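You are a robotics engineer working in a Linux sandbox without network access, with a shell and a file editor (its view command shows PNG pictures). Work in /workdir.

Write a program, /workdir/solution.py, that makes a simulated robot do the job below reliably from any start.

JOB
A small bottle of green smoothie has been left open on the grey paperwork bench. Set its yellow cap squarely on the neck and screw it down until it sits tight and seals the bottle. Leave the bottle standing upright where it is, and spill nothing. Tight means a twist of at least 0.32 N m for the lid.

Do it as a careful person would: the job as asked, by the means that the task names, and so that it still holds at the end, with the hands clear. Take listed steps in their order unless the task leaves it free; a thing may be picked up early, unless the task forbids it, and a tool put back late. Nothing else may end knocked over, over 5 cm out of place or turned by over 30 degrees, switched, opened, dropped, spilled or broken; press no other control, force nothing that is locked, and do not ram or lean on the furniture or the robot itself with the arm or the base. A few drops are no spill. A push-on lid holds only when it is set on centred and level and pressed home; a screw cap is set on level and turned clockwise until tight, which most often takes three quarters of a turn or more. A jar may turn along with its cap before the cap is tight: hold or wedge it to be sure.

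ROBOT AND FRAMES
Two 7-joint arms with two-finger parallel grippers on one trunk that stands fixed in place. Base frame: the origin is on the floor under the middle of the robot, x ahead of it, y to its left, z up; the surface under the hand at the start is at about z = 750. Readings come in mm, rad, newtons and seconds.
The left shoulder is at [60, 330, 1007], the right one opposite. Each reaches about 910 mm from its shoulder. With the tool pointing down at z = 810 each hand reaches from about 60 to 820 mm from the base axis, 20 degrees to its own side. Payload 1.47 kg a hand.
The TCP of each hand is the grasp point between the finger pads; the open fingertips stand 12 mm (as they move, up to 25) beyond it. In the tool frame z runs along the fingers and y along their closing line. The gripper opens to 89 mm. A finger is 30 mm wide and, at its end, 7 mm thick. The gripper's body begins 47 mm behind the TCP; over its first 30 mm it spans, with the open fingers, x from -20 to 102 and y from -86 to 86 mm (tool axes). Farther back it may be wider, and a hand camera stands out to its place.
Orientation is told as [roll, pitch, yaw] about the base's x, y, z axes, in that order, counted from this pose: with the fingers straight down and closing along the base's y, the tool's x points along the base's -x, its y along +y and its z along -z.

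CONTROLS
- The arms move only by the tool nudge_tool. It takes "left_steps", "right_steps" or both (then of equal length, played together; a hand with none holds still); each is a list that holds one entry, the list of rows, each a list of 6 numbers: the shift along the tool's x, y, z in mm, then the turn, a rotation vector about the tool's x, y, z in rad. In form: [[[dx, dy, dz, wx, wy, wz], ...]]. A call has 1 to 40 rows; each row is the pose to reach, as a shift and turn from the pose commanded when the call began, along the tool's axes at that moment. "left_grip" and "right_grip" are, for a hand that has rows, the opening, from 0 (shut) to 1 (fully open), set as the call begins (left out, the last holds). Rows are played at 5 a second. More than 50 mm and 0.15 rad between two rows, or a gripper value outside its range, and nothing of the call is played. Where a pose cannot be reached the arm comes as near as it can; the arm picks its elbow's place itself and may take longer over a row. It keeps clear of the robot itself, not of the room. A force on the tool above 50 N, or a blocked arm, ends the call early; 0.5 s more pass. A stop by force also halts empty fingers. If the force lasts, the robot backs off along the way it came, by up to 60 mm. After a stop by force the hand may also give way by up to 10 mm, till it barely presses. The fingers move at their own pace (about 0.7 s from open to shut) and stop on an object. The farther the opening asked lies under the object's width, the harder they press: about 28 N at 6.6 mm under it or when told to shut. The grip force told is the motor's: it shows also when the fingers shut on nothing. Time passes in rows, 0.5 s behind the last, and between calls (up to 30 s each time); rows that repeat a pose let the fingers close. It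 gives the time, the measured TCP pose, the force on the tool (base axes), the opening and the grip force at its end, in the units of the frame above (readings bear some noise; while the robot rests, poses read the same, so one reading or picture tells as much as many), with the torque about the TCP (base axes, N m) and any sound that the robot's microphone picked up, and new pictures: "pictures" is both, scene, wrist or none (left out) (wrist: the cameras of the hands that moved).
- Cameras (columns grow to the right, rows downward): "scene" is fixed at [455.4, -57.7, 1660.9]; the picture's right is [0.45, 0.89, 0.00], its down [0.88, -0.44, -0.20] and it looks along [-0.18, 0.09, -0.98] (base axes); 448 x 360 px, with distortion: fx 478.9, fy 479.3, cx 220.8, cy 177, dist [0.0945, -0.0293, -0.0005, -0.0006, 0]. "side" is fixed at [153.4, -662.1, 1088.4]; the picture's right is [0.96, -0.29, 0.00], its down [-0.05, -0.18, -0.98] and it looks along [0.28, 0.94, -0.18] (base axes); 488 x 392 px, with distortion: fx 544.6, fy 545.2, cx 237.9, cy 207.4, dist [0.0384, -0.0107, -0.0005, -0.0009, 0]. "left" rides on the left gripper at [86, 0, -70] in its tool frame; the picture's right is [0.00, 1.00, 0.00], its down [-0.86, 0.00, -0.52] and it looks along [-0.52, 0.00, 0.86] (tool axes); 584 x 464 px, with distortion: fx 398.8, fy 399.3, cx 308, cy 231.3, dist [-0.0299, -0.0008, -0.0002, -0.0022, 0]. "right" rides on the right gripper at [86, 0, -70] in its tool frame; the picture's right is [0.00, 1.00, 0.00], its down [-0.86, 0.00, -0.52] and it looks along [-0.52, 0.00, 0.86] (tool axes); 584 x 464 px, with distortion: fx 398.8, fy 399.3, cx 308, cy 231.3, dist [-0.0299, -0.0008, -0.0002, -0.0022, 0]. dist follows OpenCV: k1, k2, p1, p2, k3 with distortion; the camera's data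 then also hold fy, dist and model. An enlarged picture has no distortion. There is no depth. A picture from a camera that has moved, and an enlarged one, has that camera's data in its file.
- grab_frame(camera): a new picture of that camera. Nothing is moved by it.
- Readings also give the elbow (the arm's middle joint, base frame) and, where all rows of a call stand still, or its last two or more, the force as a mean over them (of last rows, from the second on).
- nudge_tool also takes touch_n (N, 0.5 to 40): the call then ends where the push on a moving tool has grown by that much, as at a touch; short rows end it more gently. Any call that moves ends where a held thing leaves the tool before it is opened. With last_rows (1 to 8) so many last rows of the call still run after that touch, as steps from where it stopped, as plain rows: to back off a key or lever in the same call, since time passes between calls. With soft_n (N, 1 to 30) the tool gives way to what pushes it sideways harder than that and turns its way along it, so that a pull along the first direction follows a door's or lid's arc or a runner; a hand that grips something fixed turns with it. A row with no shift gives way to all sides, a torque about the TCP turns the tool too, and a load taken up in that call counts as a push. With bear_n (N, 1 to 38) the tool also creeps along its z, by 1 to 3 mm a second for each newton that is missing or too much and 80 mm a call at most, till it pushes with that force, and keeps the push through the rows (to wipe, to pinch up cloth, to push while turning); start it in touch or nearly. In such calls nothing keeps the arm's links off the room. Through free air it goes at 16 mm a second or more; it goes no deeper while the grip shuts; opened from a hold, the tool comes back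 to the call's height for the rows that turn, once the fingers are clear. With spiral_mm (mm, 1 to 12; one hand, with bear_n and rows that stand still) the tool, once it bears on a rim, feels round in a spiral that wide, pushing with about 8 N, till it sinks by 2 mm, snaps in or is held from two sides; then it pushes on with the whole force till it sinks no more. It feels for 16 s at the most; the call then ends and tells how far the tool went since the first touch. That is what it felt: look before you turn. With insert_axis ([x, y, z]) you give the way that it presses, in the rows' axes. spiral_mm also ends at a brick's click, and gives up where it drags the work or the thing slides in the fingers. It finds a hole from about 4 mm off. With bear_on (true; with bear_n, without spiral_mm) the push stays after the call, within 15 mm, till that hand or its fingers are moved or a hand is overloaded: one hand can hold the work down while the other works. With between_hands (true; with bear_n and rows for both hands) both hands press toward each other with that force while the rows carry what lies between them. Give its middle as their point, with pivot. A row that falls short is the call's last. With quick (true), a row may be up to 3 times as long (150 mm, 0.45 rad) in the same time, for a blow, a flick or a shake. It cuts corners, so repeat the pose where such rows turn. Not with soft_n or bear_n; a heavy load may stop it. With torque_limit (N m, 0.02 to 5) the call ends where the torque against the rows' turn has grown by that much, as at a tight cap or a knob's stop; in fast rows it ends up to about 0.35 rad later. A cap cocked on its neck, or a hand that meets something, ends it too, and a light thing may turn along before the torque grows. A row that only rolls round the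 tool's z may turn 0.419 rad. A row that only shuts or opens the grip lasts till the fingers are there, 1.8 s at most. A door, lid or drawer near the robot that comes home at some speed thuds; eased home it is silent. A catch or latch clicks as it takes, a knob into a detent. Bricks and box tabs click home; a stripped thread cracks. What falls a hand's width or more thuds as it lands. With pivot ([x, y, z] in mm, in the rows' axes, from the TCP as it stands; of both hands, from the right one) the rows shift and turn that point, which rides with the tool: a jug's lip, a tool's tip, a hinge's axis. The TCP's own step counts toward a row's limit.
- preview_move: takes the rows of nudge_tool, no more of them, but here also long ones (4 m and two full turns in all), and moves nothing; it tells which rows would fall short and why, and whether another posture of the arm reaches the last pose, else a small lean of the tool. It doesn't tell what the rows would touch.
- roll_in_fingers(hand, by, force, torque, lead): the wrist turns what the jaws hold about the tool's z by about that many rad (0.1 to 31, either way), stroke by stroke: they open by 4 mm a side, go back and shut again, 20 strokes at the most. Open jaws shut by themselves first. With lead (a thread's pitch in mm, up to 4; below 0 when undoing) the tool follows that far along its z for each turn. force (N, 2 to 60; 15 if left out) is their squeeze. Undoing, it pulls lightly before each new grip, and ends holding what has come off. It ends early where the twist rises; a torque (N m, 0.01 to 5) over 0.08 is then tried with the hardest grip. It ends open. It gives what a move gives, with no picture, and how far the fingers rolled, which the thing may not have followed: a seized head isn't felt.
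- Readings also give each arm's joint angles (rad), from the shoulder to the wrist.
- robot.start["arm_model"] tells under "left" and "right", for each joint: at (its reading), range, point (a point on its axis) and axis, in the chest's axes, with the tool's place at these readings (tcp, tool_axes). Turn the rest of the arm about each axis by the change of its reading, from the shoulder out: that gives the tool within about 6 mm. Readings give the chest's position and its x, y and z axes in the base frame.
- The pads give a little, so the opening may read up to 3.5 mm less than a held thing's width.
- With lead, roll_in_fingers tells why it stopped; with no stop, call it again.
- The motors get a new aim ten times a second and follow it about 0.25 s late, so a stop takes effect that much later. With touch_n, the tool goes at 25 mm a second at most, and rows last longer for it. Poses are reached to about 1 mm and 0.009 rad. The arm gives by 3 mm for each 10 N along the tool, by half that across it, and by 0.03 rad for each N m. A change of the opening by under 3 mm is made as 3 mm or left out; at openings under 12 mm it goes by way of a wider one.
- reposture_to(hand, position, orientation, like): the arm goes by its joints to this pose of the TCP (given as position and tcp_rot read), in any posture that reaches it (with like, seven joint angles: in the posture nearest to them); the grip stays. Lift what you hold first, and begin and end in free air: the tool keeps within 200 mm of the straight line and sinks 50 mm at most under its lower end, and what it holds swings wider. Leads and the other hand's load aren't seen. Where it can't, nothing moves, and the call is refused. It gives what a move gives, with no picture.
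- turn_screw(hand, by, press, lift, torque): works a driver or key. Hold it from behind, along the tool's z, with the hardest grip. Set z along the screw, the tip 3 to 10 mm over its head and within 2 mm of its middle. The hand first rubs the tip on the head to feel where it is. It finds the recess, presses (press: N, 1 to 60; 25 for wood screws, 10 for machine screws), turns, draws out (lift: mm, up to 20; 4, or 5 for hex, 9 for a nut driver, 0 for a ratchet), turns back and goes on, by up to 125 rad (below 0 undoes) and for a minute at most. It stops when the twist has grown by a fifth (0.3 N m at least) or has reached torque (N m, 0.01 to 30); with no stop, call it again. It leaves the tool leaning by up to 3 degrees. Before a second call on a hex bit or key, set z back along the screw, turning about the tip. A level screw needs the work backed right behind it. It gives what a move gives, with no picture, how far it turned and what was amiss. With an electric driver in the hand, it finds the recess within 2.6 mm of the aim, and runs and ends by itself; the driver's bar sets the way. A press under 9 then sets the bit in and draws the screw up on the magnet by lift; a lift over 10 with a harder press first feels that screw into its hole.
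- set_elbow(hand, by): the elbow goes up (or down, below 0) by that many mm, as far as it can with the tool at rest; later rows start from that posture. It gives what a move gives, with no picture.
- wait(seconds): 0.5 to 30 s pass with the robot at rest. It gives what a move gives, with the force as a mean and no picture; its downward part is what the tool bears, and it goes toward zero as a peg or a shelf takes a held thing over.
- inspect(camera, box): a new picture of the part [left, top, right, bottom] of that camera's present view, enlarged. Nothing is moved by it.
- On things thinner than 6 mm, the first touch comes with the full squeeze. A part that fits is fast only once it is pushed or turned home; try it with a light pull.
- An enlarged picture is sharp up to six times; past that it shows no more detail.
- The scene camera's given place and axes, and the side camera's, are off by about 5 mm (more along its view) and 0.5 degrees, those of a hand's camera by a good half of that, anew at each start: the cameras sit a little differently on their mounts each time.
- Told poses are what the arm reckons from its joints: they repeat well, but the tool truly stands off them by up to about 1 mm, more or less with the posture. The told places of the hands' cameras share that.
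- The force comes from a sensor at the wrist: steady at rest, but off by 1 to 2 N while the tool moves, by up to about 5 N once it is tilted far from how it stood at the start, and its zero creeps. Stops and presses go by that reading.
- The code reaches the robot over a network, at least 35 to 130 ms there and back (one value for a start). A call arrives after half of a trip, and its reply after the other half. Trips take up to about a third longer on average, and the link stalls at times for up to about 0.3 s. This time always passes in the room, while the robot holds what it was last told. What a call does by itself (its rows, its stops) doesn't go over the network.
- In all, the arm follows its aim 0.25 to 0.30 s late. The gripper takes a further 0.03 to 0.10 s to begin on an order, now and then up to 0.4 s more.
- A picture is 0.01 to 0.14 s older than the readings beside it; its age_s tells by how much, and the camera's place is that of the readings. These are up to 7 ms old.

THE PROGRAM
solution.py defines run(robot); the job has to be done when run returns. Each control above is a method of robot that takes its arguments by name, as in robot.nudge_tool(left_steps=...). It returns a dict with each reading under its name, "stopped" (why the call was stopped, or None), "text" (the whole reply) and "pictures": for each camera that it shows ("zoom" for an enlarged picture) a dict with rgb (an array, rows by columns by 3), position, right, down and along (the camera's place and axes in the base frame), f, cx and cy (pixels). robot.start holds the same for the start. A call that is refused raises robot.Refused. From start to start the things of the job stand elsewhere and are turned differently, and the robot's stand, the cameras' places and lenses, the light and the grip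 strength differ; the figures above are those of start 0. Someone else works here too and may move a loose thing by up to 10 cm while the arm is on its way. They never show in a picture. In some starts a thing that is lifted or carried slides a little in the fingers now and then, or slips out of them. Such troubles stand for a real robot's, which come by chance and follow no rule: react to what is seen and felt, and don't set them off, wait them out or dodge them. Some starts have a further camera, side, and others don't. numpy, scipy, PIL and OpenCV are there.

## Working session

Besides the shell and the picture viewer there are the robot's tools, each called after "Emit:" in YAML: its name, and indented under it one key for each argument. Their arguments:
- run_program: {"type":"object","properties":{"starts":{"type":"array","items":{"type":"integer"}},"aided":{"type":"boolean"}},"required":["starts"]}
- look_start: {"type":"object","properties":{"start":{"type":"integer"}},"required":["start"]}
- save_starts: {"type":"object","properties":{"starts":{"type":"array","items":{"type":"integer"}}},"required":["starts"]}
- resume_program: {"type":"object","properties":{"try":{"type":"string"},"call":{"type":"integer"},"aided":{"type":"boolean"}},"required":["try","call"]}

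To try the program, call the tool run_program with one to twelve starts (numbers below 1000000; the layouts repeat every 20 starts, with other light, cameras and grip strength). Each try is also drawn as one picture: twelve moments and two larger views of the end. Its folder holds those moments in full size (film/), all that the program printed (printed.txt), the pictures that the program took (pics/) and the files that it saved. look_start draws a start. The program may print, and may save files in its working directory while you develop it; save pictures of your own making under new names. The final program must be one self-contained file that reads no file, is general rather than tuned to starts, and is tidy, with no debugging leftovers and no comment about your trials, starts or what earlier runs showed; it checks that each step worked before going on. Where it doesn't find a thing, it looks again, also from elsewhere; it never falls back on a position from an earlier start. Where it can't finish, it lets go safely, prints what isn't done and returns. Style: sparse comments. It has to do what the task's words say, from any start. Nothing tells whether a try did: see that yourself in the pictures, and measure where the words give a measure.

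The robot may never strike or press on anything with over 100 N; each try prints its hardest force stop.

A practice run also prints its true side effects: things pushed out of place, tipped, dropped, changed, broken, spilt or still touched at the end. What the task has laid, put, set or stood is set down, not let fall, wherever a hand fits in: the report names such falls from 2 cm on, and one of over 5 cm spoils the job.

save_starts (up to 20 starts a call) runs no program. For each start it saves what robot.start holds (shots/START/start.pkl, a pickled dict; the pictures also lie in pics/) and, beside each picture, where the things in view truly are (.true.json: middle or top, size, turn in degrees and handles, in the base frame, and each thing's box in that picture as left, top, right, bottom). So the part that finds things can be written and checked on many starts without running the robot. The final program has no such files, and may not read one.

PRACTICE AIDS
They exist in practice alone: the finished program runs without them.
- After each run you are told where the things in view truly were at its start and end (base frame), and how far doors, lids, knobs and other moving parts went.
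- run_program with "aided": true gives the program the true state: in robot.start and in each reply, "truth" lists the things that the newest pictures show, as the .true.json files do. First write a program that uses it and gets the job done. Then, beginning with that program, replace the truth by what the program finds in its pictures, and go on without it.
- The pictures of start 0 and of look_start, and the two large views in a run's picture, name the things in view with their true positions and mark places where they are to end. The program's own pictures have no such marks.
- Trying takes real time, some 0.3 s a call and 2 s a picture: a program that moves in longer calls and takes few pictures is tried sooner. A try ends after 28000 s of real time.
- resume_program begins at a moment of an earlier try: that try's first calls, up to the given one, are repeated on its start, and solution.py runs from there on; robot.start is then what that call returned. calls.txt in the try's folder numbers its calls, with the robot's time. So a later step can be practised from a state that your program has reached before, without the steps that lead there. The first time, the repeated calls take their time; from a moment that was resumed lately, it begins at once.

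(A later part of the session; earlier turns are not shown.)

```bash
cd /workdir; cat dev/main.py
```

```text
"""Screw the yellow cap onto the smoothie bottle: the left hand holds the bottle, the right one works the cap."""

from typing import NamedTuple

import cv2
import numpy as np
from scipy.optimize import least_squares
from scipy.spatial.transform import Rotation

np.set_printoptions(precision=2, suppress=True, linewidth=200)  #D

UP = np.array([0.0, 0.0, 1.0])
DOWN = np.diag([-1.0, 1.0, -1.0])

# Lengths are in mm. A profile lists (radius, height) about the middle of a round part.
BENCH = 750.0
CAP_RADIUS, CAP_HALF = 20.5, 7.7
CAP_PROFILE = [(20.5, -7.7), (19.85, 4.8), (19.05, 6.6), (17.2, 7.4)]
COLLAR_PROFILE = [(20.1, -2.2), (20.1, 2.2)]
BODY_PROFILE = [(28.0, -46.0), (28.0, 46.0)]
BODY_HEIGHT = BENCH + 46
HOLD_HEIGHT = BENCH + 70
LIQUID_HEIGHT = BENCH + 92
COLLAR_HEIGHT = BENCH + 133
RIM_HEIGHT = BENCH + 148
SEATED_HEIGHT, SEATED_LEEWAY = BENCH + 147, 4.5
CARRY_HEIGHT = BENCH + 210
TRAVEL_HEIGHT = BENCH + 240

FULL_OPENING, CAP_OPENING = 89.0, 56.0
FINGER_REACH, FINGER_HALF = 24.5, 15.0
GRIP_DEPTH = 19.8
# Fingers, linkage, body, wrist, camera and the block opposite it, as (low corner, high corner) in the tool's frame.
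HAND_BOXES = np.array([
    [[-15, -40, -25], [15, -20, 22]],
    [[-15, 20, -25], [15, 40, 22]],
    [[-20, -70, -80], [20, 70, -15]],
    [[-33, -47, -170], [33, 47, -47]],
    [[-48, -48, -320], [48, 48, -170]],
    [[0, -20, -115], [115, 20, -58]],
    [[-56, -18, -123], [0, 18, -82]],
], float)
RIGHT_SHOULDER, ARM_LENGTH, WRIST_LINK, HAND_LENGTH = np.array([60.0, -330.0, 1007.0]), 640.0, 60.0, 270.0
APPROACH_STAGES = (170, 70, 20)
SIDE_POSTURE = [0.0, 0.6, 0.0, 2.25, 1.45, 1.5, -2.85]
SEARCH_POSES = [(-150, 1.0), (100, 0.0), (200, 1.6), (150, -1.6), (-100, -1.6), (-350, 0.0)]  # (y, yaw)
ROLL_LIMIT = 2.8
LEAN_TOWARD_CAMERA, LEAN_AWAY = np.radians(35), np.radians(-55)

FREE_TORQUE, ENOUGH_TORQUE, AIM_TORQUE = 0.2, 0.38, 0.52
LEAST_TURN = 2.4
ATTEMPTS = 16


class Setback(Exception):
    """A step did not work; the job goes on from a fresh look."""


class Hopeless(Exception):
    """The job cannot be finished."""


class Cap(NamedTuple):
    centre: np.ndarray
    axis: np.ndarray
    fit: float

    @property
    def tilt(self):
        return np.arccos(min(1.0, abs(self.axis[2])))

    @property
    def on_edge(self):
        return self.tilt > 1.0

    @property
    def upright(self):
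        return self.axis[2] > 0.55


# ---------------------------------------------------------------- geometry

def unit(vector):
    return vector / np.linalg.norm(vector, axis=-1, keepdims=True)


def rot(vector):
    return Rotation.from_rotvec(vector).as_matrix()


def rotvec(matrix):
    return Rotation.from_matrix(matrix).as_rotvec()


def at_height(point, z):
    return np.array([point[0], point[1], z])


def gap(a, b):
    return np.hypot(a[0] - b[0], a[1] - b[1])


def across(axis):
    first = unit(np.cross(axis, [0.6, 0.8, 0.05]))
    return np.array([first, np.cross(axis, first)])


def rings(profile, centre, axis=UP, count=60):
    angles = np.arange(count) * 2 * np.pi / count
    circle = np.c_[np.cos(angles), np.sin(angles)] @ across(axis)
    return np.vstack([centre + radius * circle + height * axis for radius, height in profile])


def pointing_down(yaw, lean=0.0):
    """Tool axes; a positive lean lowers the camera's side."""
    return rot(UP * yaw) @ DOWN @ rot([0, -lean, 0])


def pointing_level(heading, dip=0.04):
    return pointing_down(heading + np.pi, dip - np.pi / 2)


def within_reach(point):
    """The nearest point at that height which the right hand reaches while it points down."""
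    away = point - RIGHT_SHOULDER
    reach = WRIST_LINK + np.sqrt(ARM_LENGTH ** 2 - (away[2] + HAND_LENGTH) ** 2)
    return point - at_height(away, 0.0) * max(0.0, 1 - reach / gap(point, RIGHT_SHOULDER))


def grasp_point(cap, lean):
    """Where the cap's middle has to be in the tool's frame, so that the fingers stay off the bench."""
    if cap.on_edge:
        return np.array([0.0, 0.0, GRIP_DEPTH])
    x = 9.0 * lean / LEAN_TOWARD_CAMERA
    corner = (FINGER_HALF - x) * np.sin(lean)
    return np.array([x, 0.0, FINGER_REACH - (FINGER_REACH - GRIP_DEPTH - corner) / np.cos(lean)])


def hand_points(position, axes):
    grid = np.stack(np.meshgrid(*[np.linspace(0, 1, 6)] * 3), -1).reshape(-1, 3)
    return np.vstack([low + grid * (high - low) for low, high in HAND_BOXES]) @ axes.T + position


def clearance(position, axes, points):
    """Least distance from the points to a hand that comes to this pose along its fingers."""
    local = (points - position) @ axes
    low, high = HAND_BOXES[:, 0, None] - 300 * UP, HAND_BOXES[:, 1, None]
    return np.linalg.norm(np.maximum(np.maximum(low - local, local - high), 0), axis=-1).min()


# ---------------------------------------------------------------- vision

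class View:
    """An undistorted, white-balanced picture with its camera and its colour maps."""

    def __init__(self, picture, offset=0.0):
        self.origin = np.array(picture["position"]) + offset
        self.axes = np.array([picture["right"], picture["down"], picture["along"]])
        self.focal = np.array([picture["f"], picture.get("fy", picture["f"])])
        self.middle = np.array([picture["cx"], picture["cy"]])
        matrix = np.vstack([np.c_[np.diag(self.focal), self.middle], UP])
        rgb = cv2.undistort(np.float32(picture["rgb"]), matrix, np.array(picture.get("dist", [0] * 5), float))
        high, low = rgb.max(2), rgb.min(2)
        grey = rgb[(high - low < 0.35 * high) & (high > 35) & (high < 235)]
        if len(grey) > 100:
            rgb /= np.median(grey / grey.mean(1, keepdims=True), 0)
        self.rgb = cv2.GaussianBlur(rgb, (0, 0), 0.7)
        r, g, b = np.moveaxis(self.rgb, 2, 0)
        brightness = self.rgb.max(2) + 25
        off_hue = 2.5 * np.maximum(g - r, 0) + 2 * np.maximum(0.6 * r - g, 0)
        self.chroma = np.maximum((r + g) / 2 - b - off_hue, 0)
        self.yellow = self.chroma / brightness
        self.green = np.minimum(g - b, 3 * (g - r)) / brightness

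    def project(self, points):
        local = (points - self.origin) @ self.axes.T
        return local[..., :2] / np.maximum(local[..., 2:], 1.0) * self.focal + self.middle

    def trace(self, pixel, z):
        """The point at that height which the pixel shows; None where its ray does not go down."""
        ray = np.append((pixel - self.middle) / self.focal, 1.0) @ self.axes
        return self.origin + ray * (z - self.origin[2]) / ray[2] if ray[2] < -0.1 else None

    def slide(self, point, z):
        """The point at that height which lies in line with this one."""
        return self.origin + (point - self.origin) * (z - self.origin[2]) / (point[2] - self.origin[2])

    def shows(self, pixels):
        return ((pixels > 2) & (pixels < np.array(self.rgb.shape[1::-1]) - 3)).all(-1)

    def outline(self, points):
        pixels = self.project(points)
        return pixels[cv2.convexHull(np.float32(pixels), returnPoints=False)[:, 0]]

    def region(self, polygon, scale=1.0):
        middle = polygon.mean(0)
        corners = np.int32(np.clip(middle + scale * (polygon - middle), -5000, 5000).round())
        return cv2.fillConvexPoly(np.zeros(self.rgb.shape[:2], np.uint8), corners, 1) > 0


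def sample(image, pixels):
    return cv2.remap(image, np.float32(pixels), None, cv2.INTER_LINEAR)


def normals(polygon):
    edges = unit(np.roll(polygon, -1, 0) - polygon)
    return np.c_[edges[:, 1], -edges[:, 0]]


def spread(polygon, count):
    """Evenly spaced points on a polygon, and the outward direction at each."""
    closed = np.vstack([polygon, polygon[:1]])
    length = np.r_[0, np.cumsum(np.linalg.norm(np.diff(closed, axis=0), axis=1))]
    at = (np.arange(count) + 0.5) * length[-1] / count
    points = np.c_[np.interp(at, length, closed[:, 0]), np.interp(at, length, closed[:, 1])]
    return points, normals(polygon)[np.searchsorted(length, at) - 1]


def area_middle(polygon):
    moments = cv2.moments(np.float32(polygon))
    return np.array([moments["m10"], moments["m01"]]) / moments["m00"]


def on_bench(place):
    return place is not None and 150 < place[0] < 820 and abs(place[1]) < 700


def match_patches(view, mask, profile, height):
    """(score, place) where a patch of the mask has the outline of an upright thing, best first."""
    _, _, stats, middles = cv2.connectedComponentsWithStats(np.uint8(mask))
    found = []
    for area, pixel in zip(stats[1:, cv2.CC_STAT_AREA], middles[1:]):
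        place = view.trace(pixel, height)
        if not on_bench(place):
            continue
        polygon = view.outline(rings(profile, place))
        if not 0.1 < area / cv2.contourArea(np.float32(polygon)) < 2.5:
            continue
        for _ in range(4):
            rows, columns = np.nonzero(mask & view.region(polygon, 1.3))
            if len(rows) == 0 or place is None:
                break
            pixel = view.project(place) + [columns.mean(), rows.mean()] - area_middle(polygon)
            place = view.trace(pixel, height)
            if place is not None:
                polygon = view.outline(rings(profile, place))
        inner = view.region(polygon)
        if on_bench(place) and inner.any():
            around = view.region(polygon, 1.5) & ~view.region(polygon, 1.15)
            score = mask[inner].sum() / cv2.contourArea(np.float32(polygon)) - 2 * mask[around].sum() / inner.sum()
            found.append((score, place))
    return sorted(found, key=lambda item: -item[0])


def spot_bottle(view):
    return [item for item in match_patches(view, view.green > 0.2, BODY_PROFILE, BODY_HEIGHT) if item[0] > 0.2]


def spot_caps(view, bottle):
    """Like spot_bottle, with the yellow on the bottle itself left out."""
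    own = view.region(view.outline(rings(COLLAR_PROFILE, at_height(bottle, COLLAR_HEIGHT))), 1.3)
    matches = match_patches(view, (view.yellow > 0.28) & ~own, CAP_PROFILE, BENCH + CAP_HALF)
    return [item for item in matches if item[0] > 0.3 and gap(item[1], bottle) > 35]


def fit_outline(view, shape, guess, slack, leeway, facing=None):
    """Fit the silhouette of shape(params) to the yellow edges within leeway of it.

    Gives the params and the share of the silhouette that fits.
    """
    params, share = guess, 0.0
    widest = leeway * view.focal[0] / np.linalg.norm(guess[:3] - view.origin)
    for reach in np.geomspace(max(widest, 4), 2, 4):
        points, outward = spread(view.outline(shape(params)), 90)
        use = view.shows(points) & (True if facing is None else outward @ facing > -0.35)
        if use.sum() < 25:
            return params, 0.0
        points, outward = points[use], outward[use]
        steps = np.arange(-reach - 1, reach + 1.01, 0.25)
        chroma = sample(view.chroma, points[:, None] + outward[:, None] * steps[:, None])
        drop = chroma[:, :-8] - chroma[:, 8:]
        near_peak = np.abs(np.arange(drop.shape[1]) - drop.argmax(1)[:, None]) <= 8
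        weight = np.maximum(drop - 0.6 * drop.max(1, keepdims=True), 0) * near_peak
        edges = points + outward * (weight @ steps[4:-4] / (weight.sum(1) + 1e-6))[:, None]
        edges = edges[(drop.max(1) > 10) & (sample(view.yellow, (edges - 2 * outward)[None])[0] > 0.2)]
        if len(edges) < 15:
            return params, 0.0

        def misfit(trial):
            polygon = view.outline(shape(trial))
            sides = normals(polygon)
            return (edges @ sides.T - (polygon * sides).sum(1)).max(1)

        params = least_squares(lambda trial: np.r_[misfit(trial), (trial - guess) / slack], params, loss="cauchy",
                               f_scale=max(0.4, reach / 6), x_scale=slack, max_nfev=15).x
        share = np.sum(np.abs(misfit(params)) < 1.0) / len(points)
    return params, share


def measure_collar(view, near, reach=21.0):
    """The middle of the yellow collar below the bottle's neck, or None."""
    near = at_height(near, COLLAR_HEIGHT)
    toward = unit(at_height(view.origin - near, 0.0))
    circle = rings([(1.0, 0.0)], np.zeros(3), count=36)
    circle = circle[circle @ toward > -0.1]
    flat, tall = np.arange(-reach, reach + 0.1, 1.5), np.arange(-9.0, 9.1, 1.5)
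    places = near + np.stack(np.meshgrid(flat, flat, tall), -1).reshape(-1, 3)

    def level(colours, radius, height):
        return np.clip(sample(colours, view.project(places[:, None] + radius * circle + height * UP)), 0, 0.4).mean(1)

    score = (level(view.yellow, 19.7, 1) + level(view.yellow, 19.7, -1) - 1.2 * level(view.yellow, 23, -4)
             - 1.2 * level(view.yellow, 17, 6) + level(view.green, 12, LIQUID_HEIGHT - COLLAR_HEIGHT))
    guess = places[score.argmax()]
    facing = unit(view.project(guess + toward - UP) - view.project(guess))
    collar, share = fit_outline(view, lambda p: rings(COLLAR_PROFILE, p), guess, np.full(3, 20.0), 3.5, facing)
    print("      collar", collar, "%.2f" % share, "guess", guess, "score %.2f" % score.max())  #D
    return collar if share > 0.6 and abs(collar[2] - COLLAR_HEIGHT) < 14 else None


def measure_cap(view, centre, axis=UP):
    """The pose of a cap that lies about there. It is taken as tilted off that axis only where this fits better."""
    sideways = across(axis)

    def fit(leeway, sway):
        params, share = fit_outline(view, lambda p: rings(CAP_PROFILE, p[:3], unit(axis + p[3:] @ sideways)),
                                    np.r_[centre, 0, 0], np.array([20, 20, 20, sway, sway]), leeway)
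        return Cap(params[:3], unit(axis + params[3:] @ sideways), share)

    level = max(fit(3, 1e-4), fit(12, 1e-4), key=lambda cap: cap.fit)
    if level.fit > 0.95:
        return level
    tilted = max(fit(3, 0.15), fit(12, 0.15), key=lambda cap: cap.fit)
    return tilted if tilted.fit > level.fit + 0.08 and tilted.axis @ axis < np.cos(0.06) else level


def measure_standing_cap(view, centre, axis):
    """The pose of a cap that stands on its edge about there."""
    axis = unit(at_height(axis, 0.0))
    fits = [fit_outline(view, lambda p: rings(CAP_PROFILE, p[:3], rot(p[3] * UP) @ axis), np.r_[centre, 0],
                        np.array([20, 20, 20, 0.3]), leeway) for leeway in (3, 12)]
    params, share = max(fits, key=lambda fit: fit[1])
    return Cap(params[:3], rot(params[3] * UP) @ axis, share)


def measure_loose_cap(view, place):
    """The pose of a cap that lies flat or stands on its edge near that place, or None."""
    options = [measure_cap(view, place, axis) for axis in (UP, -UP)]
    if not any(option.fit > 0.9 and option.tilt < 0.15 for option in options):
        raised = view.slide(place, place[2] + CAP_RADIUS - CAP_HALF)
        options += [measure_standing_cap(view, raised, axis) for axis in rings([(1, 0)], 0, count=8)]
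    cap = max(options, key=lambda option: option.fit - 0.1 * np.sin(2 * option.tilt))
    print("      loose", cap.centre, cap.axis, "%.2f" % cap.fit, len(options))  #D
    return cap if cap.fit > 0.55 and BENCH - 10 < cap.centre[2] < RIM_HEIGHT + 40 else None
< truncated lines 356-689 >
        view = right.look()
        mouth = view.region(view.outline(rings([(12, 0)], at_height(self.bottle, RIM_HEIGHT + 5))))
        if np.mean(view.yellow[mouth] > 0.28) > 0.5:
            cap = measure_cap_on_neck(view, self.bottle)
            if cap.fit > 0.45:
                return cap
        collar = measure_collar(view, self.bottle)
        if collar is None:
            self.bottle_held = False
            raise Setback("the neck is not to be seen")
        self.bottle = view.slide(collar, COLLAR_HEIGHT)
        return None

    def calibrate(self):
        """Views of the collar from three sides tell its place and how the right camera sits on its mount."""
        right = self.right
        rolls = (-2.1, 0.0, 2.1) if right.roll < 0 else (2.1, 0.0, -2.1)
        sightings = []
        for roll in rolls:
            right.spin(roll - right.roll)
            view = right.look()
            collar = measure_collar(view, self.bottle)
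            if collar is not None:
                sightings.append((view, collar, right.axes))
        if len(sightings) < 2:
            self.bottle_held = False
            raise Setback("the neck is not to be seen")
        height = np.mean([collar[2] for _, collar, _ in sightings])
        matrix = np.vstack([np.c_[np.eye(3)[:, :2], -axes] for _, _, axes in sightings])
        seen = np.concatenate([view.slide(collar, height) - COLLAR_HEIGHT * UP for view, collar, _ in sightings])
        solution = np.linalg.lstsq(matrix, seen, rcond=None)[0]
        print("   calibration", solution, "misfit", matrix @ solution - seen)  #D
        if np.abs(matrix @ solution - seen).max() > 2.5:
            raise Setback("the views of the neck disagree")
        self.bottle = at_height(solution, COLLAR_HEIGHT)
        right.camera_offset = right.camera_offset + solution[2:]
        self.calibrated = True

    def is_seated(self, cap):
        return gap(cap.centre, self.bottle) < 5 and cap.centre[2] < SEATED_HEIGHT + SEATED_LEEWAY and cap.tilt < 0.1

    def plan_grasp(self, cap):
        """The (spin, lean) at which the hovering right hand has room round the cap, or None."""
        right = self.right
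        bottle = rings([(28 if z < LIQUID_HEIGHT + 20 else 22, z) for z in np.linspace(BENCH, RIM_HEIGHT, 16)],
                       at_height(self.bottle, 0.0), count=24)
        points = hand_points(self.left.position, self.left.axes)
        if cap.centre[2] < COLLAR_HEIGHT:
            points = np.vstack([points, bottle])
        if cap.on_edge:
            spins = right.yaw - np.arctan2(cap.axis[1], cap.axis[0]) + np.pi * np.arange(-3, 4)
        else:
            spins = np.arange(-60, 61) * 0.1
        options = []
        for spin in spins[np.abs(right.roll + spins) < ROLL_LIMIT]:
            for lean in (0.0, 0.35, 0.55):
                axes = pointing_down(right.yaw - spin, lean)
                position = cap.centre - axes @ grasp_point(cap, lean)
                room = clearance(position, axes, points)
                if room > 5:
                    options.append((abs(spin) + 60 * lean - min(room, 22), spin, lean, position, axes))
        for cost, spin, lean, position, axes in sorted(options, key=lambda option: option[0])[:60]:
            start = position - min(APPROACH_STAGES[0], TRAVEL_HEIGHT - position[2]) * axes[:, 2]
            if right.reaches(spin, [start, position], axes):
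                print("   plan spin %.1f lean %.2f room %.0f gap %.0f" % (spin, lean, abs(spin) + 60 * lean - cost, gap(cap.centre, self.bottle)))  #D
                return spin, lean
        print("   plan None of", len(options), "gap %.0f" % gap(cap.centre, self.bottle))  #D
        return None

    def fetch_cap(self, cap):
        """Pick the cap up. True if it is held ready for the neck, False if it had to be laid out anew first."""
        cap = cap or self.find_cap()
        self.hover(cap.centre)
        plan = self.plan_grasp(cap)
        if (plan is None or plan[1] > 0) and self.left_near and cap.centre[2] < COLLAR_HEIGHT:
            self.park_left()
            plan = self.plan_grasp(cap)
        if plan is None:
            self.make_room(cap)
            return False
        spin, lean = plan
        yaw = self.right.yaw - spin
        self.right.spin(spin)
        cap = self.take(cap, yaw, lean)
        if self.bottle_held and cap.upright and lean == 0:
            return True
        self.put_in_clearing()
        if not cap.upright and not cap.on_edge:
            self.turn_over()
        return False

    def make_room(self, cap):
        if gap(cap.centre, self.bottle) > 110 or cap.centre[2] > COLLAR_HEIGHT or np.linalg.norm(self.displaced) > 100:
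            raise Hopeless("the hand cannot get at the cap")
        if not self.bottle_held:
            self.hold_bottle()
        self.slide_bottle(np.array([0, -45 if cap.centre[1] > self.bottle[1] - 10 else 45, 0]))

    def take(self, cap, yaw, lean, stages=APPROACH_STAGES):
        """Go down onto the cap, looking at each stage, and grip it; gives the cap as it lay."""
        right, axes = self.right, pointing_down(yaw, lean)
        for back in stages:
            target = cap.centre - axes @ (grasp_point(cap, lean) + back * UP)
            if target[2] > TRAVEL_HEIGHT:
                continue
            right.move(target, axes, step=30, opening=CAP_OPENING, touch_n=8)
            view = right.look()
            seen = (measure_standing_cap if cap.on_edge else measure_cap)(view, cap.centre, cap.axis)
            print("      take", back, seen.centre, seen.axis, "%.2f" % seen.fit)  #D
            if seen.fit < 0.45 or np.linalg.norm(seen.centre - cap.centre) > 12:
                raise Setback("the cap is no longer where it was")
            if back == stages[-1] and not seen.on_edge:
                seen = tell_way_up(view, seen)
            cap = seen._replace(centre=at_height(seen.centre, max(seen.centre[2], BENCH + CAP_HALF)))
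        right.go(cap.centre - axes @ grasp_point(cap, lean), axes, step=5, touch_n=6)
        width = right.grip(0)
        print("   gripped", right.position, width, right.read("gripper_force"), right.read("contact_force"))  #D
        if not 36 < width < 45:
            raise Setback("the fingers missed the cap")
        self.carrying = True
        self.grasp = self.in_fingers(cap)
        return cap

    def in_fingers(self, cap):
        """A held cap's pose in the tool's frame; the fingers centre it and square it along their closing line."""
        axes, plane = self.right.axes, np.array([1.0, 0.0, 1.0])
        return Cap((cap.centre - self.right.position) @ axes * plane, unit(cap.axis @ axes * plane), cap.fit)

    def held_cap(self, view=None):
        """Where the cap is in the fingers now."""
        right = self.right
        if right.read("width") < 30:
            raise Setback("the cap slipped out of the fingers")
        seen = measure_cap(view or right.look(), right.position + right.axes @ self.grasp.centre,
                           right.axes @ self.grasp.axis)
        now = self.in_fingers(seen)
        if seen.fit > 0.45 and (np.linalg.norm(now.centre - self.grasp.centre) > 1.6 or now.axis @ self.grasp.axis < 0.997):
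            self.grasp = now
        print("      held", self.grasp.centre, self.grasp.axis, "seen", now.centre, "%.2f" % seen.fit)  #D
        return Cap(right.position + right.axes @ self.grasp.centre, right.axes @ self.grasp.axis, seen.fit)

    def set_down(self, place, axes):
        """Lower the held cap onto the bench with the hand at these axes, and let go."""
        right = self.right
        right.move(at_height(place, BENCH + 45) - axes @ self.grasp.centre, axes, step=30)
        self.held_cap()
        right.touch_down(45)
        cap = self.held_cap()
        right.grip(CAP_OPENING)
        self.carrying, self.cap_place = False, cap.centre
        right.shift(-30 * right.axes[:, 2], step=15)
        return cap

    def put_in_clearing(self):
        """Lay the held cap flat on the free bench to the right of the bottle."""
        right = self.right
        x, y, _ = self.bottle if self.clearing is None else self.clearing
        place = np.array([x, min(y, self.bottle[1] - 250), BENCH])
        self.hover(right.position, CARRY_HEIGHT)
        self.hover(place, CARRY_HEIGHT)
        right.face(-np.pi / 2)
        self.held_cap()
        x, _, z = self.grasp.axis * np.sign(self.grasp.axis[2])
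        lean = np.arctan2(x, z)
        if not LEAN_AWAY <= lean <= LEAN_TOWARD_CAMERA:
            lean = LEAN_TOWARD_CAMERA if 0 < lean < 0.9 else LEAN_AWAY
        self.set_down(place, pointing_down(right.yaw, lean))

    def turn_over(self):
        """Turn a cap in the clearing over in two quarter turns, standing it on its edge between them."""
        right = self.right
        yaw = right.yaw
        cap = Cap(at_height(self.cap_place, BENCH + CAP_HALF), -UP, 1.0)
        for _ in range(2):
            self.take(cap, yaw, LEAN_TOWARD_CAMERA, stages=(50, 20))
            right.shift(40 * UP)
            cap = self.set_down(cap.centre, pointing_down(yaw, LEAN_AWAY))

    def seat_cap(self):
        right = self.right
        self.hover(right.position, CARRY_HEIGHT)
        self.held_cap()
        for _ in range(2):
            self.hover(self.bottle, CARRY_HEIGHT)
            self.aim_at_neck()
            if self.feel_for_neck():
                self.carrying, self.crooked, self.turned = False, False, 0.0
                return
        self.calibrated = False
        raise Setback("the cap does not go onto the neck")

    def aim_at_neck(self):
        """Bring the held cap level to just above the rim."""
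        right = self.right
        for above in (6, 4):
            view = right.look()
            cap = self.held_cap(view)
            if cap.fit < 0.45 or cap.tilt > 0.2 or abs(self.grasp.centre[0]) > 9 or self.grasp.centre[2] < 11:
                raise Setback("the cap sits badly in the fingers")
            if above == 6:
                collar = measure_collar(view, self.bottle, reach=6.0)
                self.bottle = self.bottle if collar is None else (self.bottle + view.slide(collar, COLLAR_HEIGHT)) / 2
            axes = rot(np.cross(cap.axis, UP)) @ right.axes
            right.move(at_height(self.bottle, RIM_HEIGHT + CAP_HALF + above) - axes @ self.grasp.centre, axes, step=10)

    def feel_for_neck(self):
        """Touch down lightly at the aim, then on rings round it, till the cap sinks over the rim; True if it did."""
        right = self.right
        offsets = np.vstack([np.zeros(3), rings([(1.5, 0)], 0, count=6), rings([(3.0, 0)], 0, count=12)])
        for step in np.diff(offsets, axis=0, append=offsets[:1]):
            right.touch_down(self.held_height() - SEATED_HEIGHT + 3)
            print("   touch %.1f" % self.held_height(), right.position, right.read("contact_force"), right.read("wrist_torque"))  #D
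            if self.held_height() < SEATED_HEIGHT + SEATED_LEEWAY:
                return self.held_cap().centre[2] < SEATED_HEIGHT + SEATED_LEEWAY
            right.shift(step + 3 * UP)
        return False

    def held_height(self):
        if self.right.read("width") < 30:
            raise Setback("the cap slipped out of the fingers")
        return (self.right.position + self.right.axes @ self.grasp.centre)[2]

    def regrip_on_neck(self):
        """Take the seated cap squarely, with the wrist wound back for a long stroke."""
        right = self.right
        right.grip(CAP_OPENING - 3)
        right.move(at_height(right.position, max(right.position[2], SEATED_HEIGHT + 50)), pointing_down(right.yaw))
        right.spin(-ROLL_LIMIT - right.roll)
        cap = measure_cap_on_neck(right.look(), self.bottle)
        print("   on neck", cap.centre, cap.axis, "%.2f" % cap.fit, self.bottle)  #D
        if cap.fit < 0.45 or not self.is_seated(cap):
            raise Setback("the cap does not sit squarely on the neck")
        axes = pointing_down(right.yaw)
        right.move(cap.centre + (GRIP_DEPTH + 15) * UP, axes, step=10)
        right.go(cap.centre + GRIP_DEPTH * UP, axes, step=5, touch_n=6)
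        if not 36 < right.grip(0) < 45:
            raise Setback("the fingers missed the cap on the neck")

    def twist(self, angle):
        """Turn the cap clockwise under a light push; gives the torque about the neck."""
        stopped = self.right.play([[0, 0, 0, 0, 0, part * angle] for part in (0.5, 1, 1, 1)], bear_n=6)
        if stopped or self.right.read("width") < 30:
            raise Setback(f"the turning was cut short ({stopped or 'the cap left the fingers'})")
        self.turned += angle
        return float(self.right.read("wrist_torque")[2])

    def screw_cap(self):
        right = self.right
        self.regrip_on_neck()
        zero = self.twist(0.0)
        torques = [0.0]
        while torques[-1] < AIM_TORQUE and right.roll < ROLL_LIMIT:
            torques.append(self.twist(0.3 if torques[-1] < FREE_TORQUE else 0.08) - zero)
            if torques[-1] > 0.12: print("   twist %.2f %.2f" % (self.turned, right.roll), right.position, right.read("contact_force"), "%.3f" % torques[-1])  #D
            if torques[-1] > 1.5 * FREE_TORQUE and self.turned < LEAST_TURN:
                self.crooked = True
                right.spin(-ROLL_LIMIT - right.roll)
                raise Setback("the cap binds too early")
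            if len(torques) > 5 and FREE_TORQUE < torques[-5] and torques[-1] < torques[-5] + 0.04:
                break
        if max(torques) < ENOUGH_TORQUE:
            raise Setback("the cap is not tight yet")
        self.torque = max(torques)

    def withdraw(self):
        """Take both hands away; True if the capped bottle is then seen to stand as it did."""
        self.right.grip(CAP_OPENING)
        self.hover(self.bottle - self.displaced, CARRY_HEIGHT)
        if self.bottle_held:
            self.slide_bottle(-self.displaced)
        self.retreat_left()
        cap = measure_cap_on_neck(self.right.look(), self.bottle)
        print("   end", cap.centre, cap.axis, "%.2f" % cap.fit, self.bottle)  #D
        self.hover(self.bottle - [0, 120, 0], TRAVEL_HEIGHT + 50)
        return cap.fit > 0.45 and cap.tilt < 0.1 and gap(cap.centre, self.bottle) < 20

    def let_go(self):
        self.free_right()
        try:
            self.retreat_left()
        except Setback as setback:
            print(f"Setback: {setback}.")


def run(robot):
    import sys; sys.stdout = open("log.txt", "w", buffering=1)  #D
    job = Job(robot)
    try:
        standing = job.work()
    except Hopeless as reason:
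        job.let_go()
        undone = "the cap is not screwed tight" if job.torque is None else "the hands are not clear of the capped bottle"
        print(f"Not done: {undone}, as {reason}.")
        return
    print(f"The cap is screwed tight at {job.torque:.2f} N m.")
    if not standing:
        print("Not confirmed: the last picture does not show the capped bottle upright in its place.")
```

```bash
cd /workdir; cat dev/build.sh dev/sm.sh dev/layouts.py dev/x3.py; ls
```

```text
#!/bin/bash
# build.sh final | debug [extra.py]
cd /workdir
if [ "$1" = final ]; then grep -v '#D$' dev/main.py | python3 -c "
import sys,re
t=sys.stdin.read(); t=re.sub(r'\n\n\n+(?=UP = )','\n\n',t); open('solution.py','w').write(t)"
else cat dev/main.py $2 > solution.py; fi
python3 -m py_compile solution.py && wc -l solution.py
#!/bin/bash
# short view of the logs of a run
for d in /workdir/runs/$1_start*; do
  echo "== $(basename $d) touches $(grep -ac '^   touch' $d/log.txt) | $(grep -aE 'screwed|^Not |^RESULT' $d/log.txt | tr '\n' ' ')"
  grep -aE 'Setback|Traceback|Error|DROPPED|TRUTH|SHORT|plan |slid ' $d/log.txt | sed "s,np.float64,,g" | cut -c1-150
  grep -a '^   !' $d/log.txt | grep -av 'changed by as much' | cut -c1-150
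done


LAYOUTS = {0: [485, 32], 1: [442, 24], 2: [418, 9], 3: [435, 79], 4: [449, 66], 5: [493, -16], 6: [392, -26], 7: [377, 83], 8: [443, 46], 9: [491, 79], 10: [353, 42], 11: [384, 162], 12: [491, 32], 13: [299, 86], 14: [381, 17], 15: [381, 35], 16: [386, 184], 17: [459, 131], 18: [497, 119], 19: [341, 61]}


def things(reply):
    t = reply["truth"]
    return t["things"] if isinstance(t, dict) else t


def layout(robot):
    b = [t for t in things(robot.start) if "smoothie" in t["name"]][0]["centre"]
    return min(LAYOUTS, key=lambda i: gap(LAYOUTS[i], b))


def truth(job):
    found = {}
    for camera in ("scene", "left", "right"):
        r = job.link.call("grab_frame", camera=camera)
        found.update({t["name"][:6]: (t["centre"], t.get("tilt")) for t in things(r) if t["name"] in ("lid", "smoothie bottle")})
    print("TRUTH", found, job.link.calls)


def run(robot):
    """Let the cap fall beside the bottle."""
    import sys; sys.stdout = open("log.txt", "w", buffering=1)
    n = layout(robot); j = Job(robot); r = j.right
    angle, radius = {3: (-90, 49), 12: (-10, 50), 5: (40, 45), 13: (-150, 50), 14: (-60, 49), 19: (180, 50), 9: (20, 45), 18: (-45, 49), 16: (90, 55), 11: (-135, 25), 1: (-90, 14)}.get(n, (-90, 30))
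    seat = j.seat_cap
    def falling():
        j.seat_cap = seat
        j.hover(r.position, CARRY_HEIGHT)
        j.hover(j.bottle + radius * rot(UP * np.radians(angle))[:, 0], CARRY_HEIGHT)
        r.grip(46); r.grip(0); j.link.call("wait", seconds=2)
        print("DROPPED", n, angle, radius, r.position); truth(j)
        seat()
    j.seat_cap = falling
    try: print("RESULT", j.work(), j.torque)
    except Hopeless as e: print("RESULT hopeless", e); j.let_go()
__pycache__
dev
pics
runs
shots
solution.py
start0
```

```bash
cd /workdir; sed -n 354,692p dev/main.py
```

```text
    return cap if cap.fit > 0.55 and BENCH - 10 < cap.centre[2] < RIM_HEIGHT + 40 else None


def measure_cap_on_neck(view, collar):
    """The pose of a cap on the bottle. Once it is down, it shares one outline with the collar."""
    def both(centre):
        return np.vstack([rings(CAP_PROFILE, centre), rings(COLLAR_PROFILE, at_height(centre, COLLAR_HEIGHT))])

    guess = at_height(collar, SEATED_HEIGHT)
    centre, share = fit_outline(view, both, guess, np.full(3, 20.0), 3)
    alone = measure_cap(view, guess)
    print("      on neck: both", centre, "%.2f" % share, "alone", alone.centre, alone.axis, "%.2f" % alone.fit)  #D
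    return Cap(centre, UP, share) if share > alone.fit - 0.1 else alone


def tell_way_up(view, cap):
    """A flat cap with its axis set from the opening to the top. An open end shows a bright rim and a sharp edge."""
    up = cap.axis * np.sign(cap.axis[2])
    upright, inverted = measure_cap(view, cap.centre, up), measure_cap(view, cap.centre, -up)
    face = rings([(radius, -CAP_HALF) for radius in (19.4, 16.0, 14.5)], inverted.centre, inverted.axis)
    rim, *inner = sample(view.rgb[..., :2].mean(2), view.project(face).reshape(3, -1, 2))
    contrast = np.median(1 - np.mean(inner, 0) / (rim + 1))
    print("      way up: fits %.2f %.2f contrast %.2f" % (upright.fit, inverted.fit, contrast))  #D
    return inverted if contrast + 0.5 * (inverted.fit - upright.fit) > 0.1 else upright


# ---------------------------------------------------------------- robot

class Link:
    """The robot and its newest readings."""

    def __init__(self, robot):
        self.robot = robot
        self.readings = dict(robot.start)

    def call(self, control, **arguments):
        try:
            reply = getattr(self.robot, control)(**arguments)
        except self.robot.Refused as refusal:
            raise Setback(f"{control} was refused: {refusal}") from None
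        self.readings.update(reply)
        self.calls = getattr(self, "calls", 0) + 1  #D
        extra = [l for l in reply["text"].split("\n") if l.startswith(("stopped", "heard"))]  #D
        if reply["stopped"] or extra: print("   !", self.calls, control, str(reply["stopped"])[:75], [l for l in extra if l.startswith("heard")])  #D
        return reply

    def look(self, camera, offset=0.0):
        return View(self.call("grab_frame", camera=camera)["pictures"][camera], offset)


class Hand:
    def __init__(self, link, name):
        self.link, self.name = link, name
        self.camera_offset = np.zeros(3)

    def read(self, key):
        return np.array(self.link.readings[f"{self.name}_{key}"])

    @property
    def position(self):
        return self.read("position")

    @property
    def axes(self):
        return Rotation.from_euler("xyz", self.read("tcp_rot")).as_matrix() @ DOWN

    @property
    def yaw(self):
        return np.arctan2(-self.axes[0, 1], self.axes[1, 1])

    @property
    def roll(self):
        return self.read("joint angles")[6]

    def look(self):
        return self.link.look(self.name, self.axes @ self.camera_offset)

    def play(self, rows, opening=None, **options):
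        options[f"{self.name}_steps"] = [np.array(rows, float).tolist()]
        if opening is not None:
            options[f"{self.name}_grip"] = opening / FULL_OPENING
        return self.link.call("nudge_tool", **options)["stopped"]

    def way_to(self, position, axes):
        return np.r_[self.axes.T @ (position - self.position), rotvec(self.axes.T @ axes)]

    def reaches(self, spin, positions, axes):
        """Whether the hand, after that spin of its wrist, can go through these poses."""
        rows = np.vstack([np.outer([0.5, 1], [0, 0, 0, 0, 0, spin])] + [self.way_to(p, axes) for p in positions])
        return "fall short" not in self.link.call("preview_move", **{f"{self.name}_steps": [rows.tolist()]})["text"]

    def go(self, position, axes=None, step=35.0, **options):
        """Go straight toward a pose, as far as the hand gets; gives why it was stopped."""
        way = self.way_to(position, self.axes if axes is None else axes)
        count = int(np.clip(np.ceil(max(np.linalg.norm(way[:3]) / step, np.linalg.norm(way[3:]) / 0.14)), 1, 40))
        return self.play(np.outer(np.arange(1, count + 1) / count, way), **options)

    def move(self, position, axes=None, **options):
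        """Like go, but the pose has to be reached."""
        axes = self.axes if axes is None else axes
        stopped = self.go(position, axes, **options)
        rest = self.way_to(position, axes)
        if np.linalg.norm(rest[:3]) > 8 or np.linalg.norm(rest[3:]) > 0.06:
            print("   SHORT", self.link.calls, position, self.position, self.read("contact_force"), [l[:200] for l in self.link.readings["text"].split("\n") if "short" in l or "row" in l])  #D
            raise Setback(f"the {self.name} hand did not get there ({stopped or 'it is blocked or out of reach'})")

    def shift(self, way, **options):
        self.move(self.position + way, **options)

    def touch_down(self, depth):
        self.go(self.position - depth * UP, step=2, touch_n=3)

    def spin(self, angle):
        count = int(np.ceil(abs(angle) / 0.35))
        if count and self.play(np.outer(np.arange(1, count + 1) / count, [0, 0, 0, 0, 0, angle])):
            raise Setback(f"the {self.name} wrist was stopped")

    def face(self, yaw):
        roll = (self.roll + self.yaw - yaw + np.pi) % (2 * np.pi) - np.pi
        self.spin(np.clip(roll, -ROLL_LIMIT, ROLL_LIMIT) - self.roll)

    def grip(self, opening):
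        self.play(np.zeros((3, 6)), opening)
        return self.read("width")


# ---------------------------------------------------------------- the job

class Job:
    def __init__(self, robot):
        self.link = Link(robot)
        self.left, self.right = Hand(self.link, "left"), Hand(self.link, "right")
        self.first_views = [View(picture) for picture in robot.start["pictures"].values()]
        self.bottle = None
        self.cap_place = None
        self.clearing = None
        self.displaced = np.zeros(3)
        self.left_level = False
        self.left_near = False
        self.bottle_held = False
        self.calibrated = False
        self.carrying = False
        self.grasp = None
        self.turned = 0.0
        self.crooked = False
        self.torque = None

    def work(self):
        for _ in range(ATTEMPTS):
            try:
                if self.torque is None:
                    self.advance()
                if self.torque is not None:
                    return self.withdraw()
            except (Setback, ArithmeticError, ValueError, cv2.error) as setback:
                print(f"Setback: {setback}.")
                if not isinstance(setback, Setback): import traceback; print(traceback.format_exc())  #D
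                self.free_right()
        raise Hopeless("there were too many setbacks")

    def advance(self):
        """Carry the job on from the state that the cameras show."""
        if not self.bottle_held:
            self.hold_bottle()
        cap = self.inspect_neck()
        if cap is None or self.crooked or not self.is_seated(cap):
            if not self.fetch_cap(cap):
                return
            self.seat_cap()
        self.screw_cap()

    # ------------------------------------------------------------ searching

    def fresh_views(self):
        """Pictures from ever more places."""
        yield self.link.look("scene")
        self.park_left()
        yield self.link.look("scene")
        for y, yaw in SEARCH_POSES:
            self.hover([380, y], TRAVEL_HEIGHT + 80, strict=False)
            self.right.face(yaw)
            yield self.right.look()
        yield self.link.look("scene")

    def find_bottle(self):
        sightings = [item for view in self.first_views for item in spot_bottle(view)] if self.bottle is None else []
        views = self.fresh_views()
        while not sightings:
            view = next(views, None)
            if view is None:
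                raise Hopeless("the bottle is not to be seen")
            sightings = spot_bottle(view)
        self.bottle = max(sightings, key=lambda item: item[0])[1]
        print("   bottle", self.bottle, ["%.2f" % s for s, _ in sightings])  #D

    def cap_sightings(self):
        if self.first_views:
            sightings = [item for view in self.first_views for item in spot_caps(view, self.bottle)]
            self.first_views = []
            self.cap_place = max(sightings, key=lambda item: item[0])[1] if sightings else None
        if self.cap_place is not None:
            yield self.cap_place
        for view in self.fresh_views():
            yield from (place for _, place in spot_caps(view, self.bottle)[:2])

    def find_cap(self):
        for place in self.cap_sightings():
            if place[1] > self.bottle[1] + 25:
                self.park_left()
            self.hover(place, strict=False)
            x, y, _ = place - self.right.position
            if np.hypot(x, y) > 30:
                self.right.face(np.arctan2(y, x))
            view = self.right.look()
            for _, seen in spot_caps(view, self.bottle)[:3]:
                cap = measure_loose_cap(view, seen)
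                if cap is not None and cap.centre[2] < BENCH + 60:
                    self.cap_place = cap.centre
                    if self.clearing is None:
                        self.clearing = cap.centre.copy()
                    return cap
        raise Hopeless("the cap is not to be seen")

    # ------------------------------------------------------------ the left hand

    def hold_bottle(self):
        self.retreat_left()
        if self.right.position[1] > -40 and self.bottle is not None:
            self.hover([380, -200])
        self.find_bottle()
        for _ in range(4):
            if self.approach_bottle():
                break
        else:
            raise Setback("the bottle keeps moving")
        self.left.grip(60)
        width = self.left.grip(0)
        collar = measure_collar(self.left.look(), self.bottle)
        print("   held", width, self.left.read("gripper_force"), self.left.read("contact_force"))  #D
        if not 47 < width < 60 or collar is None:
            raise Setback("the left hand does not hold the bottle")
        self.bottle, self.bottle_held = collar, True
        above = at_height(collar, CARRY_HEIGHT + 5)
        self.slide_bottle(within_reach(above) - above)

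    def slide_bottle(self, way):
        """Slide the held bottle over the bench; it is put back when it is capped."""
        if np.linalg.norm(way) > 2:
            self.left.shift(way, step=4)
            print("   slid", way, self.left.read("contact_force"))  #D
            self.bottle, self.displaced = self.bottle + way, self.displaced + way

    def approach_bottle(self):
        """Bring the open left hand round the bottle from the side; False if the bottle was not where it had been."""
        axes = pointing_level(np.radians(np.interp(self.bottle[0], [300, 500], [-118, -95])))
        ahead = unit(at_height(axes[:, 2], 0.0))
        self.retreat_left()
        self.fly_left(at_height(self.bottle, TRAVEL_HEIGHT) - 180 * ahead, axes)
        stages = [(180, TRAVEL_HEIGHT, 45), (160, HOLD_HEIGHT + 45, 20), (110, HOLD_HEIGHT + 20, 15),
                  (65, HOLD_HEIGHT, 11), (5, HOLD_HEIGHT, 11)]
        for standoff, height, leeway in stages:
            if height < TRAVEL_HEIGHT:
                self.left_near = True
                self.left.move(at_height(self.bottle, height) - standoff * ahead, axes, step=30 if standoff > 50 else 12)
            view = self.left.look()
            collar = measure_collar(view, self.bottle)
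            for _, place in spot_bottle(view)[:1] if collar is None else []:
                collar = measure_collar(view, place)
                collar = place if collar is None and height == TRAVEL_HEIGHT else collar
            if collar is None:
                self.retreat_left()
                self.find_bottle()
                return False
            moved, self.bottle = gap(collar, self.bottle), collar
            if moved > leeway:
                return False
        self.left.move(at_height(self.bottle, HOLD_HEIGHT) - 5 * ahead, axes, step=5)
        return True

    def fly_left(self, position, axes):
        if self.left_level:
            self.left.move(position, axes)
        else:
            orientation = Rotation.from_matrix(axes @ DOWN).as_euler("xyz")
            self.link.call("reposture_to", hand="left", position=position.tolist(), orientation=orientation.tolist(),
                           like=SIDE_POSTURE)
            self.left_level = True

    def retreat_left(self):
        if self.left_near:
            self.bottle_held = False
            self.left.grip(FULL_OPENING)
            self.left.shift(-110 * unit(at_height(self.left.axes[:, 2], 0.0)), step=20)
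            self.left_near = False
            self.left.move(at_height(self.left.position, TRAVEL_HEIGHT))

    def park_left(self):
        self.retreat_left()
        if self.left.position[1] < 480:
            self.fly_left(np.array([420.0, 520.0, TRAVEL_HEIGHT + 30]), pointing_level(np.radians(-105)))

    # ------------------------------------------------------------ the right hand

    def hover(self, place, height=TRAVEL_HEIGHT, strict=True):
        """Bring the right hand, pointing down, over a place or as near to that as it reaches."""
        right = self.right
        if right.position[2] < CARRY_HEIGHT - 10:
            back = min(200, (CARRY_HEIGHT - right.position[2]) / -right.axes[2, 2])
            right.go(right.position - back * right.axes[:, 2])
        if right.axes[2, 2] > -0.99:
            raised = at_height(right.position, max(right.position[2], CARRY_HEIGHT))
            right.move(within_reach(raised), pointing_down(right.yaw))
        if abs(right.roll) > 2.6 and gap(place, right.position) > 30:
            right.spin(np.clip(right.roll, -2.4, 2.4) - right.roll)
        (right.move if strict else right.go)(within_reach(at_height(place, height)), pointing_down(right.yaw))

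    def free_right(self):
        """Empty the right hand without dropping anything, and take it up."""
        try:
            if self.carrying and self.right.read("width") > 30:
                self.put_in_clearing()
            self.carrying = False
            self.right.grip(CAP_OPENING)
            self.hover(self.right.position)
        except Setback as setback:
            print(f"Setback: {setback}.")

    def inspect_neck(self):
        """Measure the neck from above; gives the cap if it lies there."""
        right = self.right
        self.hover(self.bottle, CARRY_HEIGHT + 5)
        if not self.calibrated:
            right.grip(CAP_OPENING)
            self.calibrate()
            return None
        view = right.look()
        mouth = view.region(view.outline(rings([(12, 0)], at_height(self.bottle, RIM_HEIGHT + 5))))
        if np.mean(view.yellow[mouth] > 0.28) > 0.5:
            cap = measure_cap_on_neck(view, self.bottle)
```

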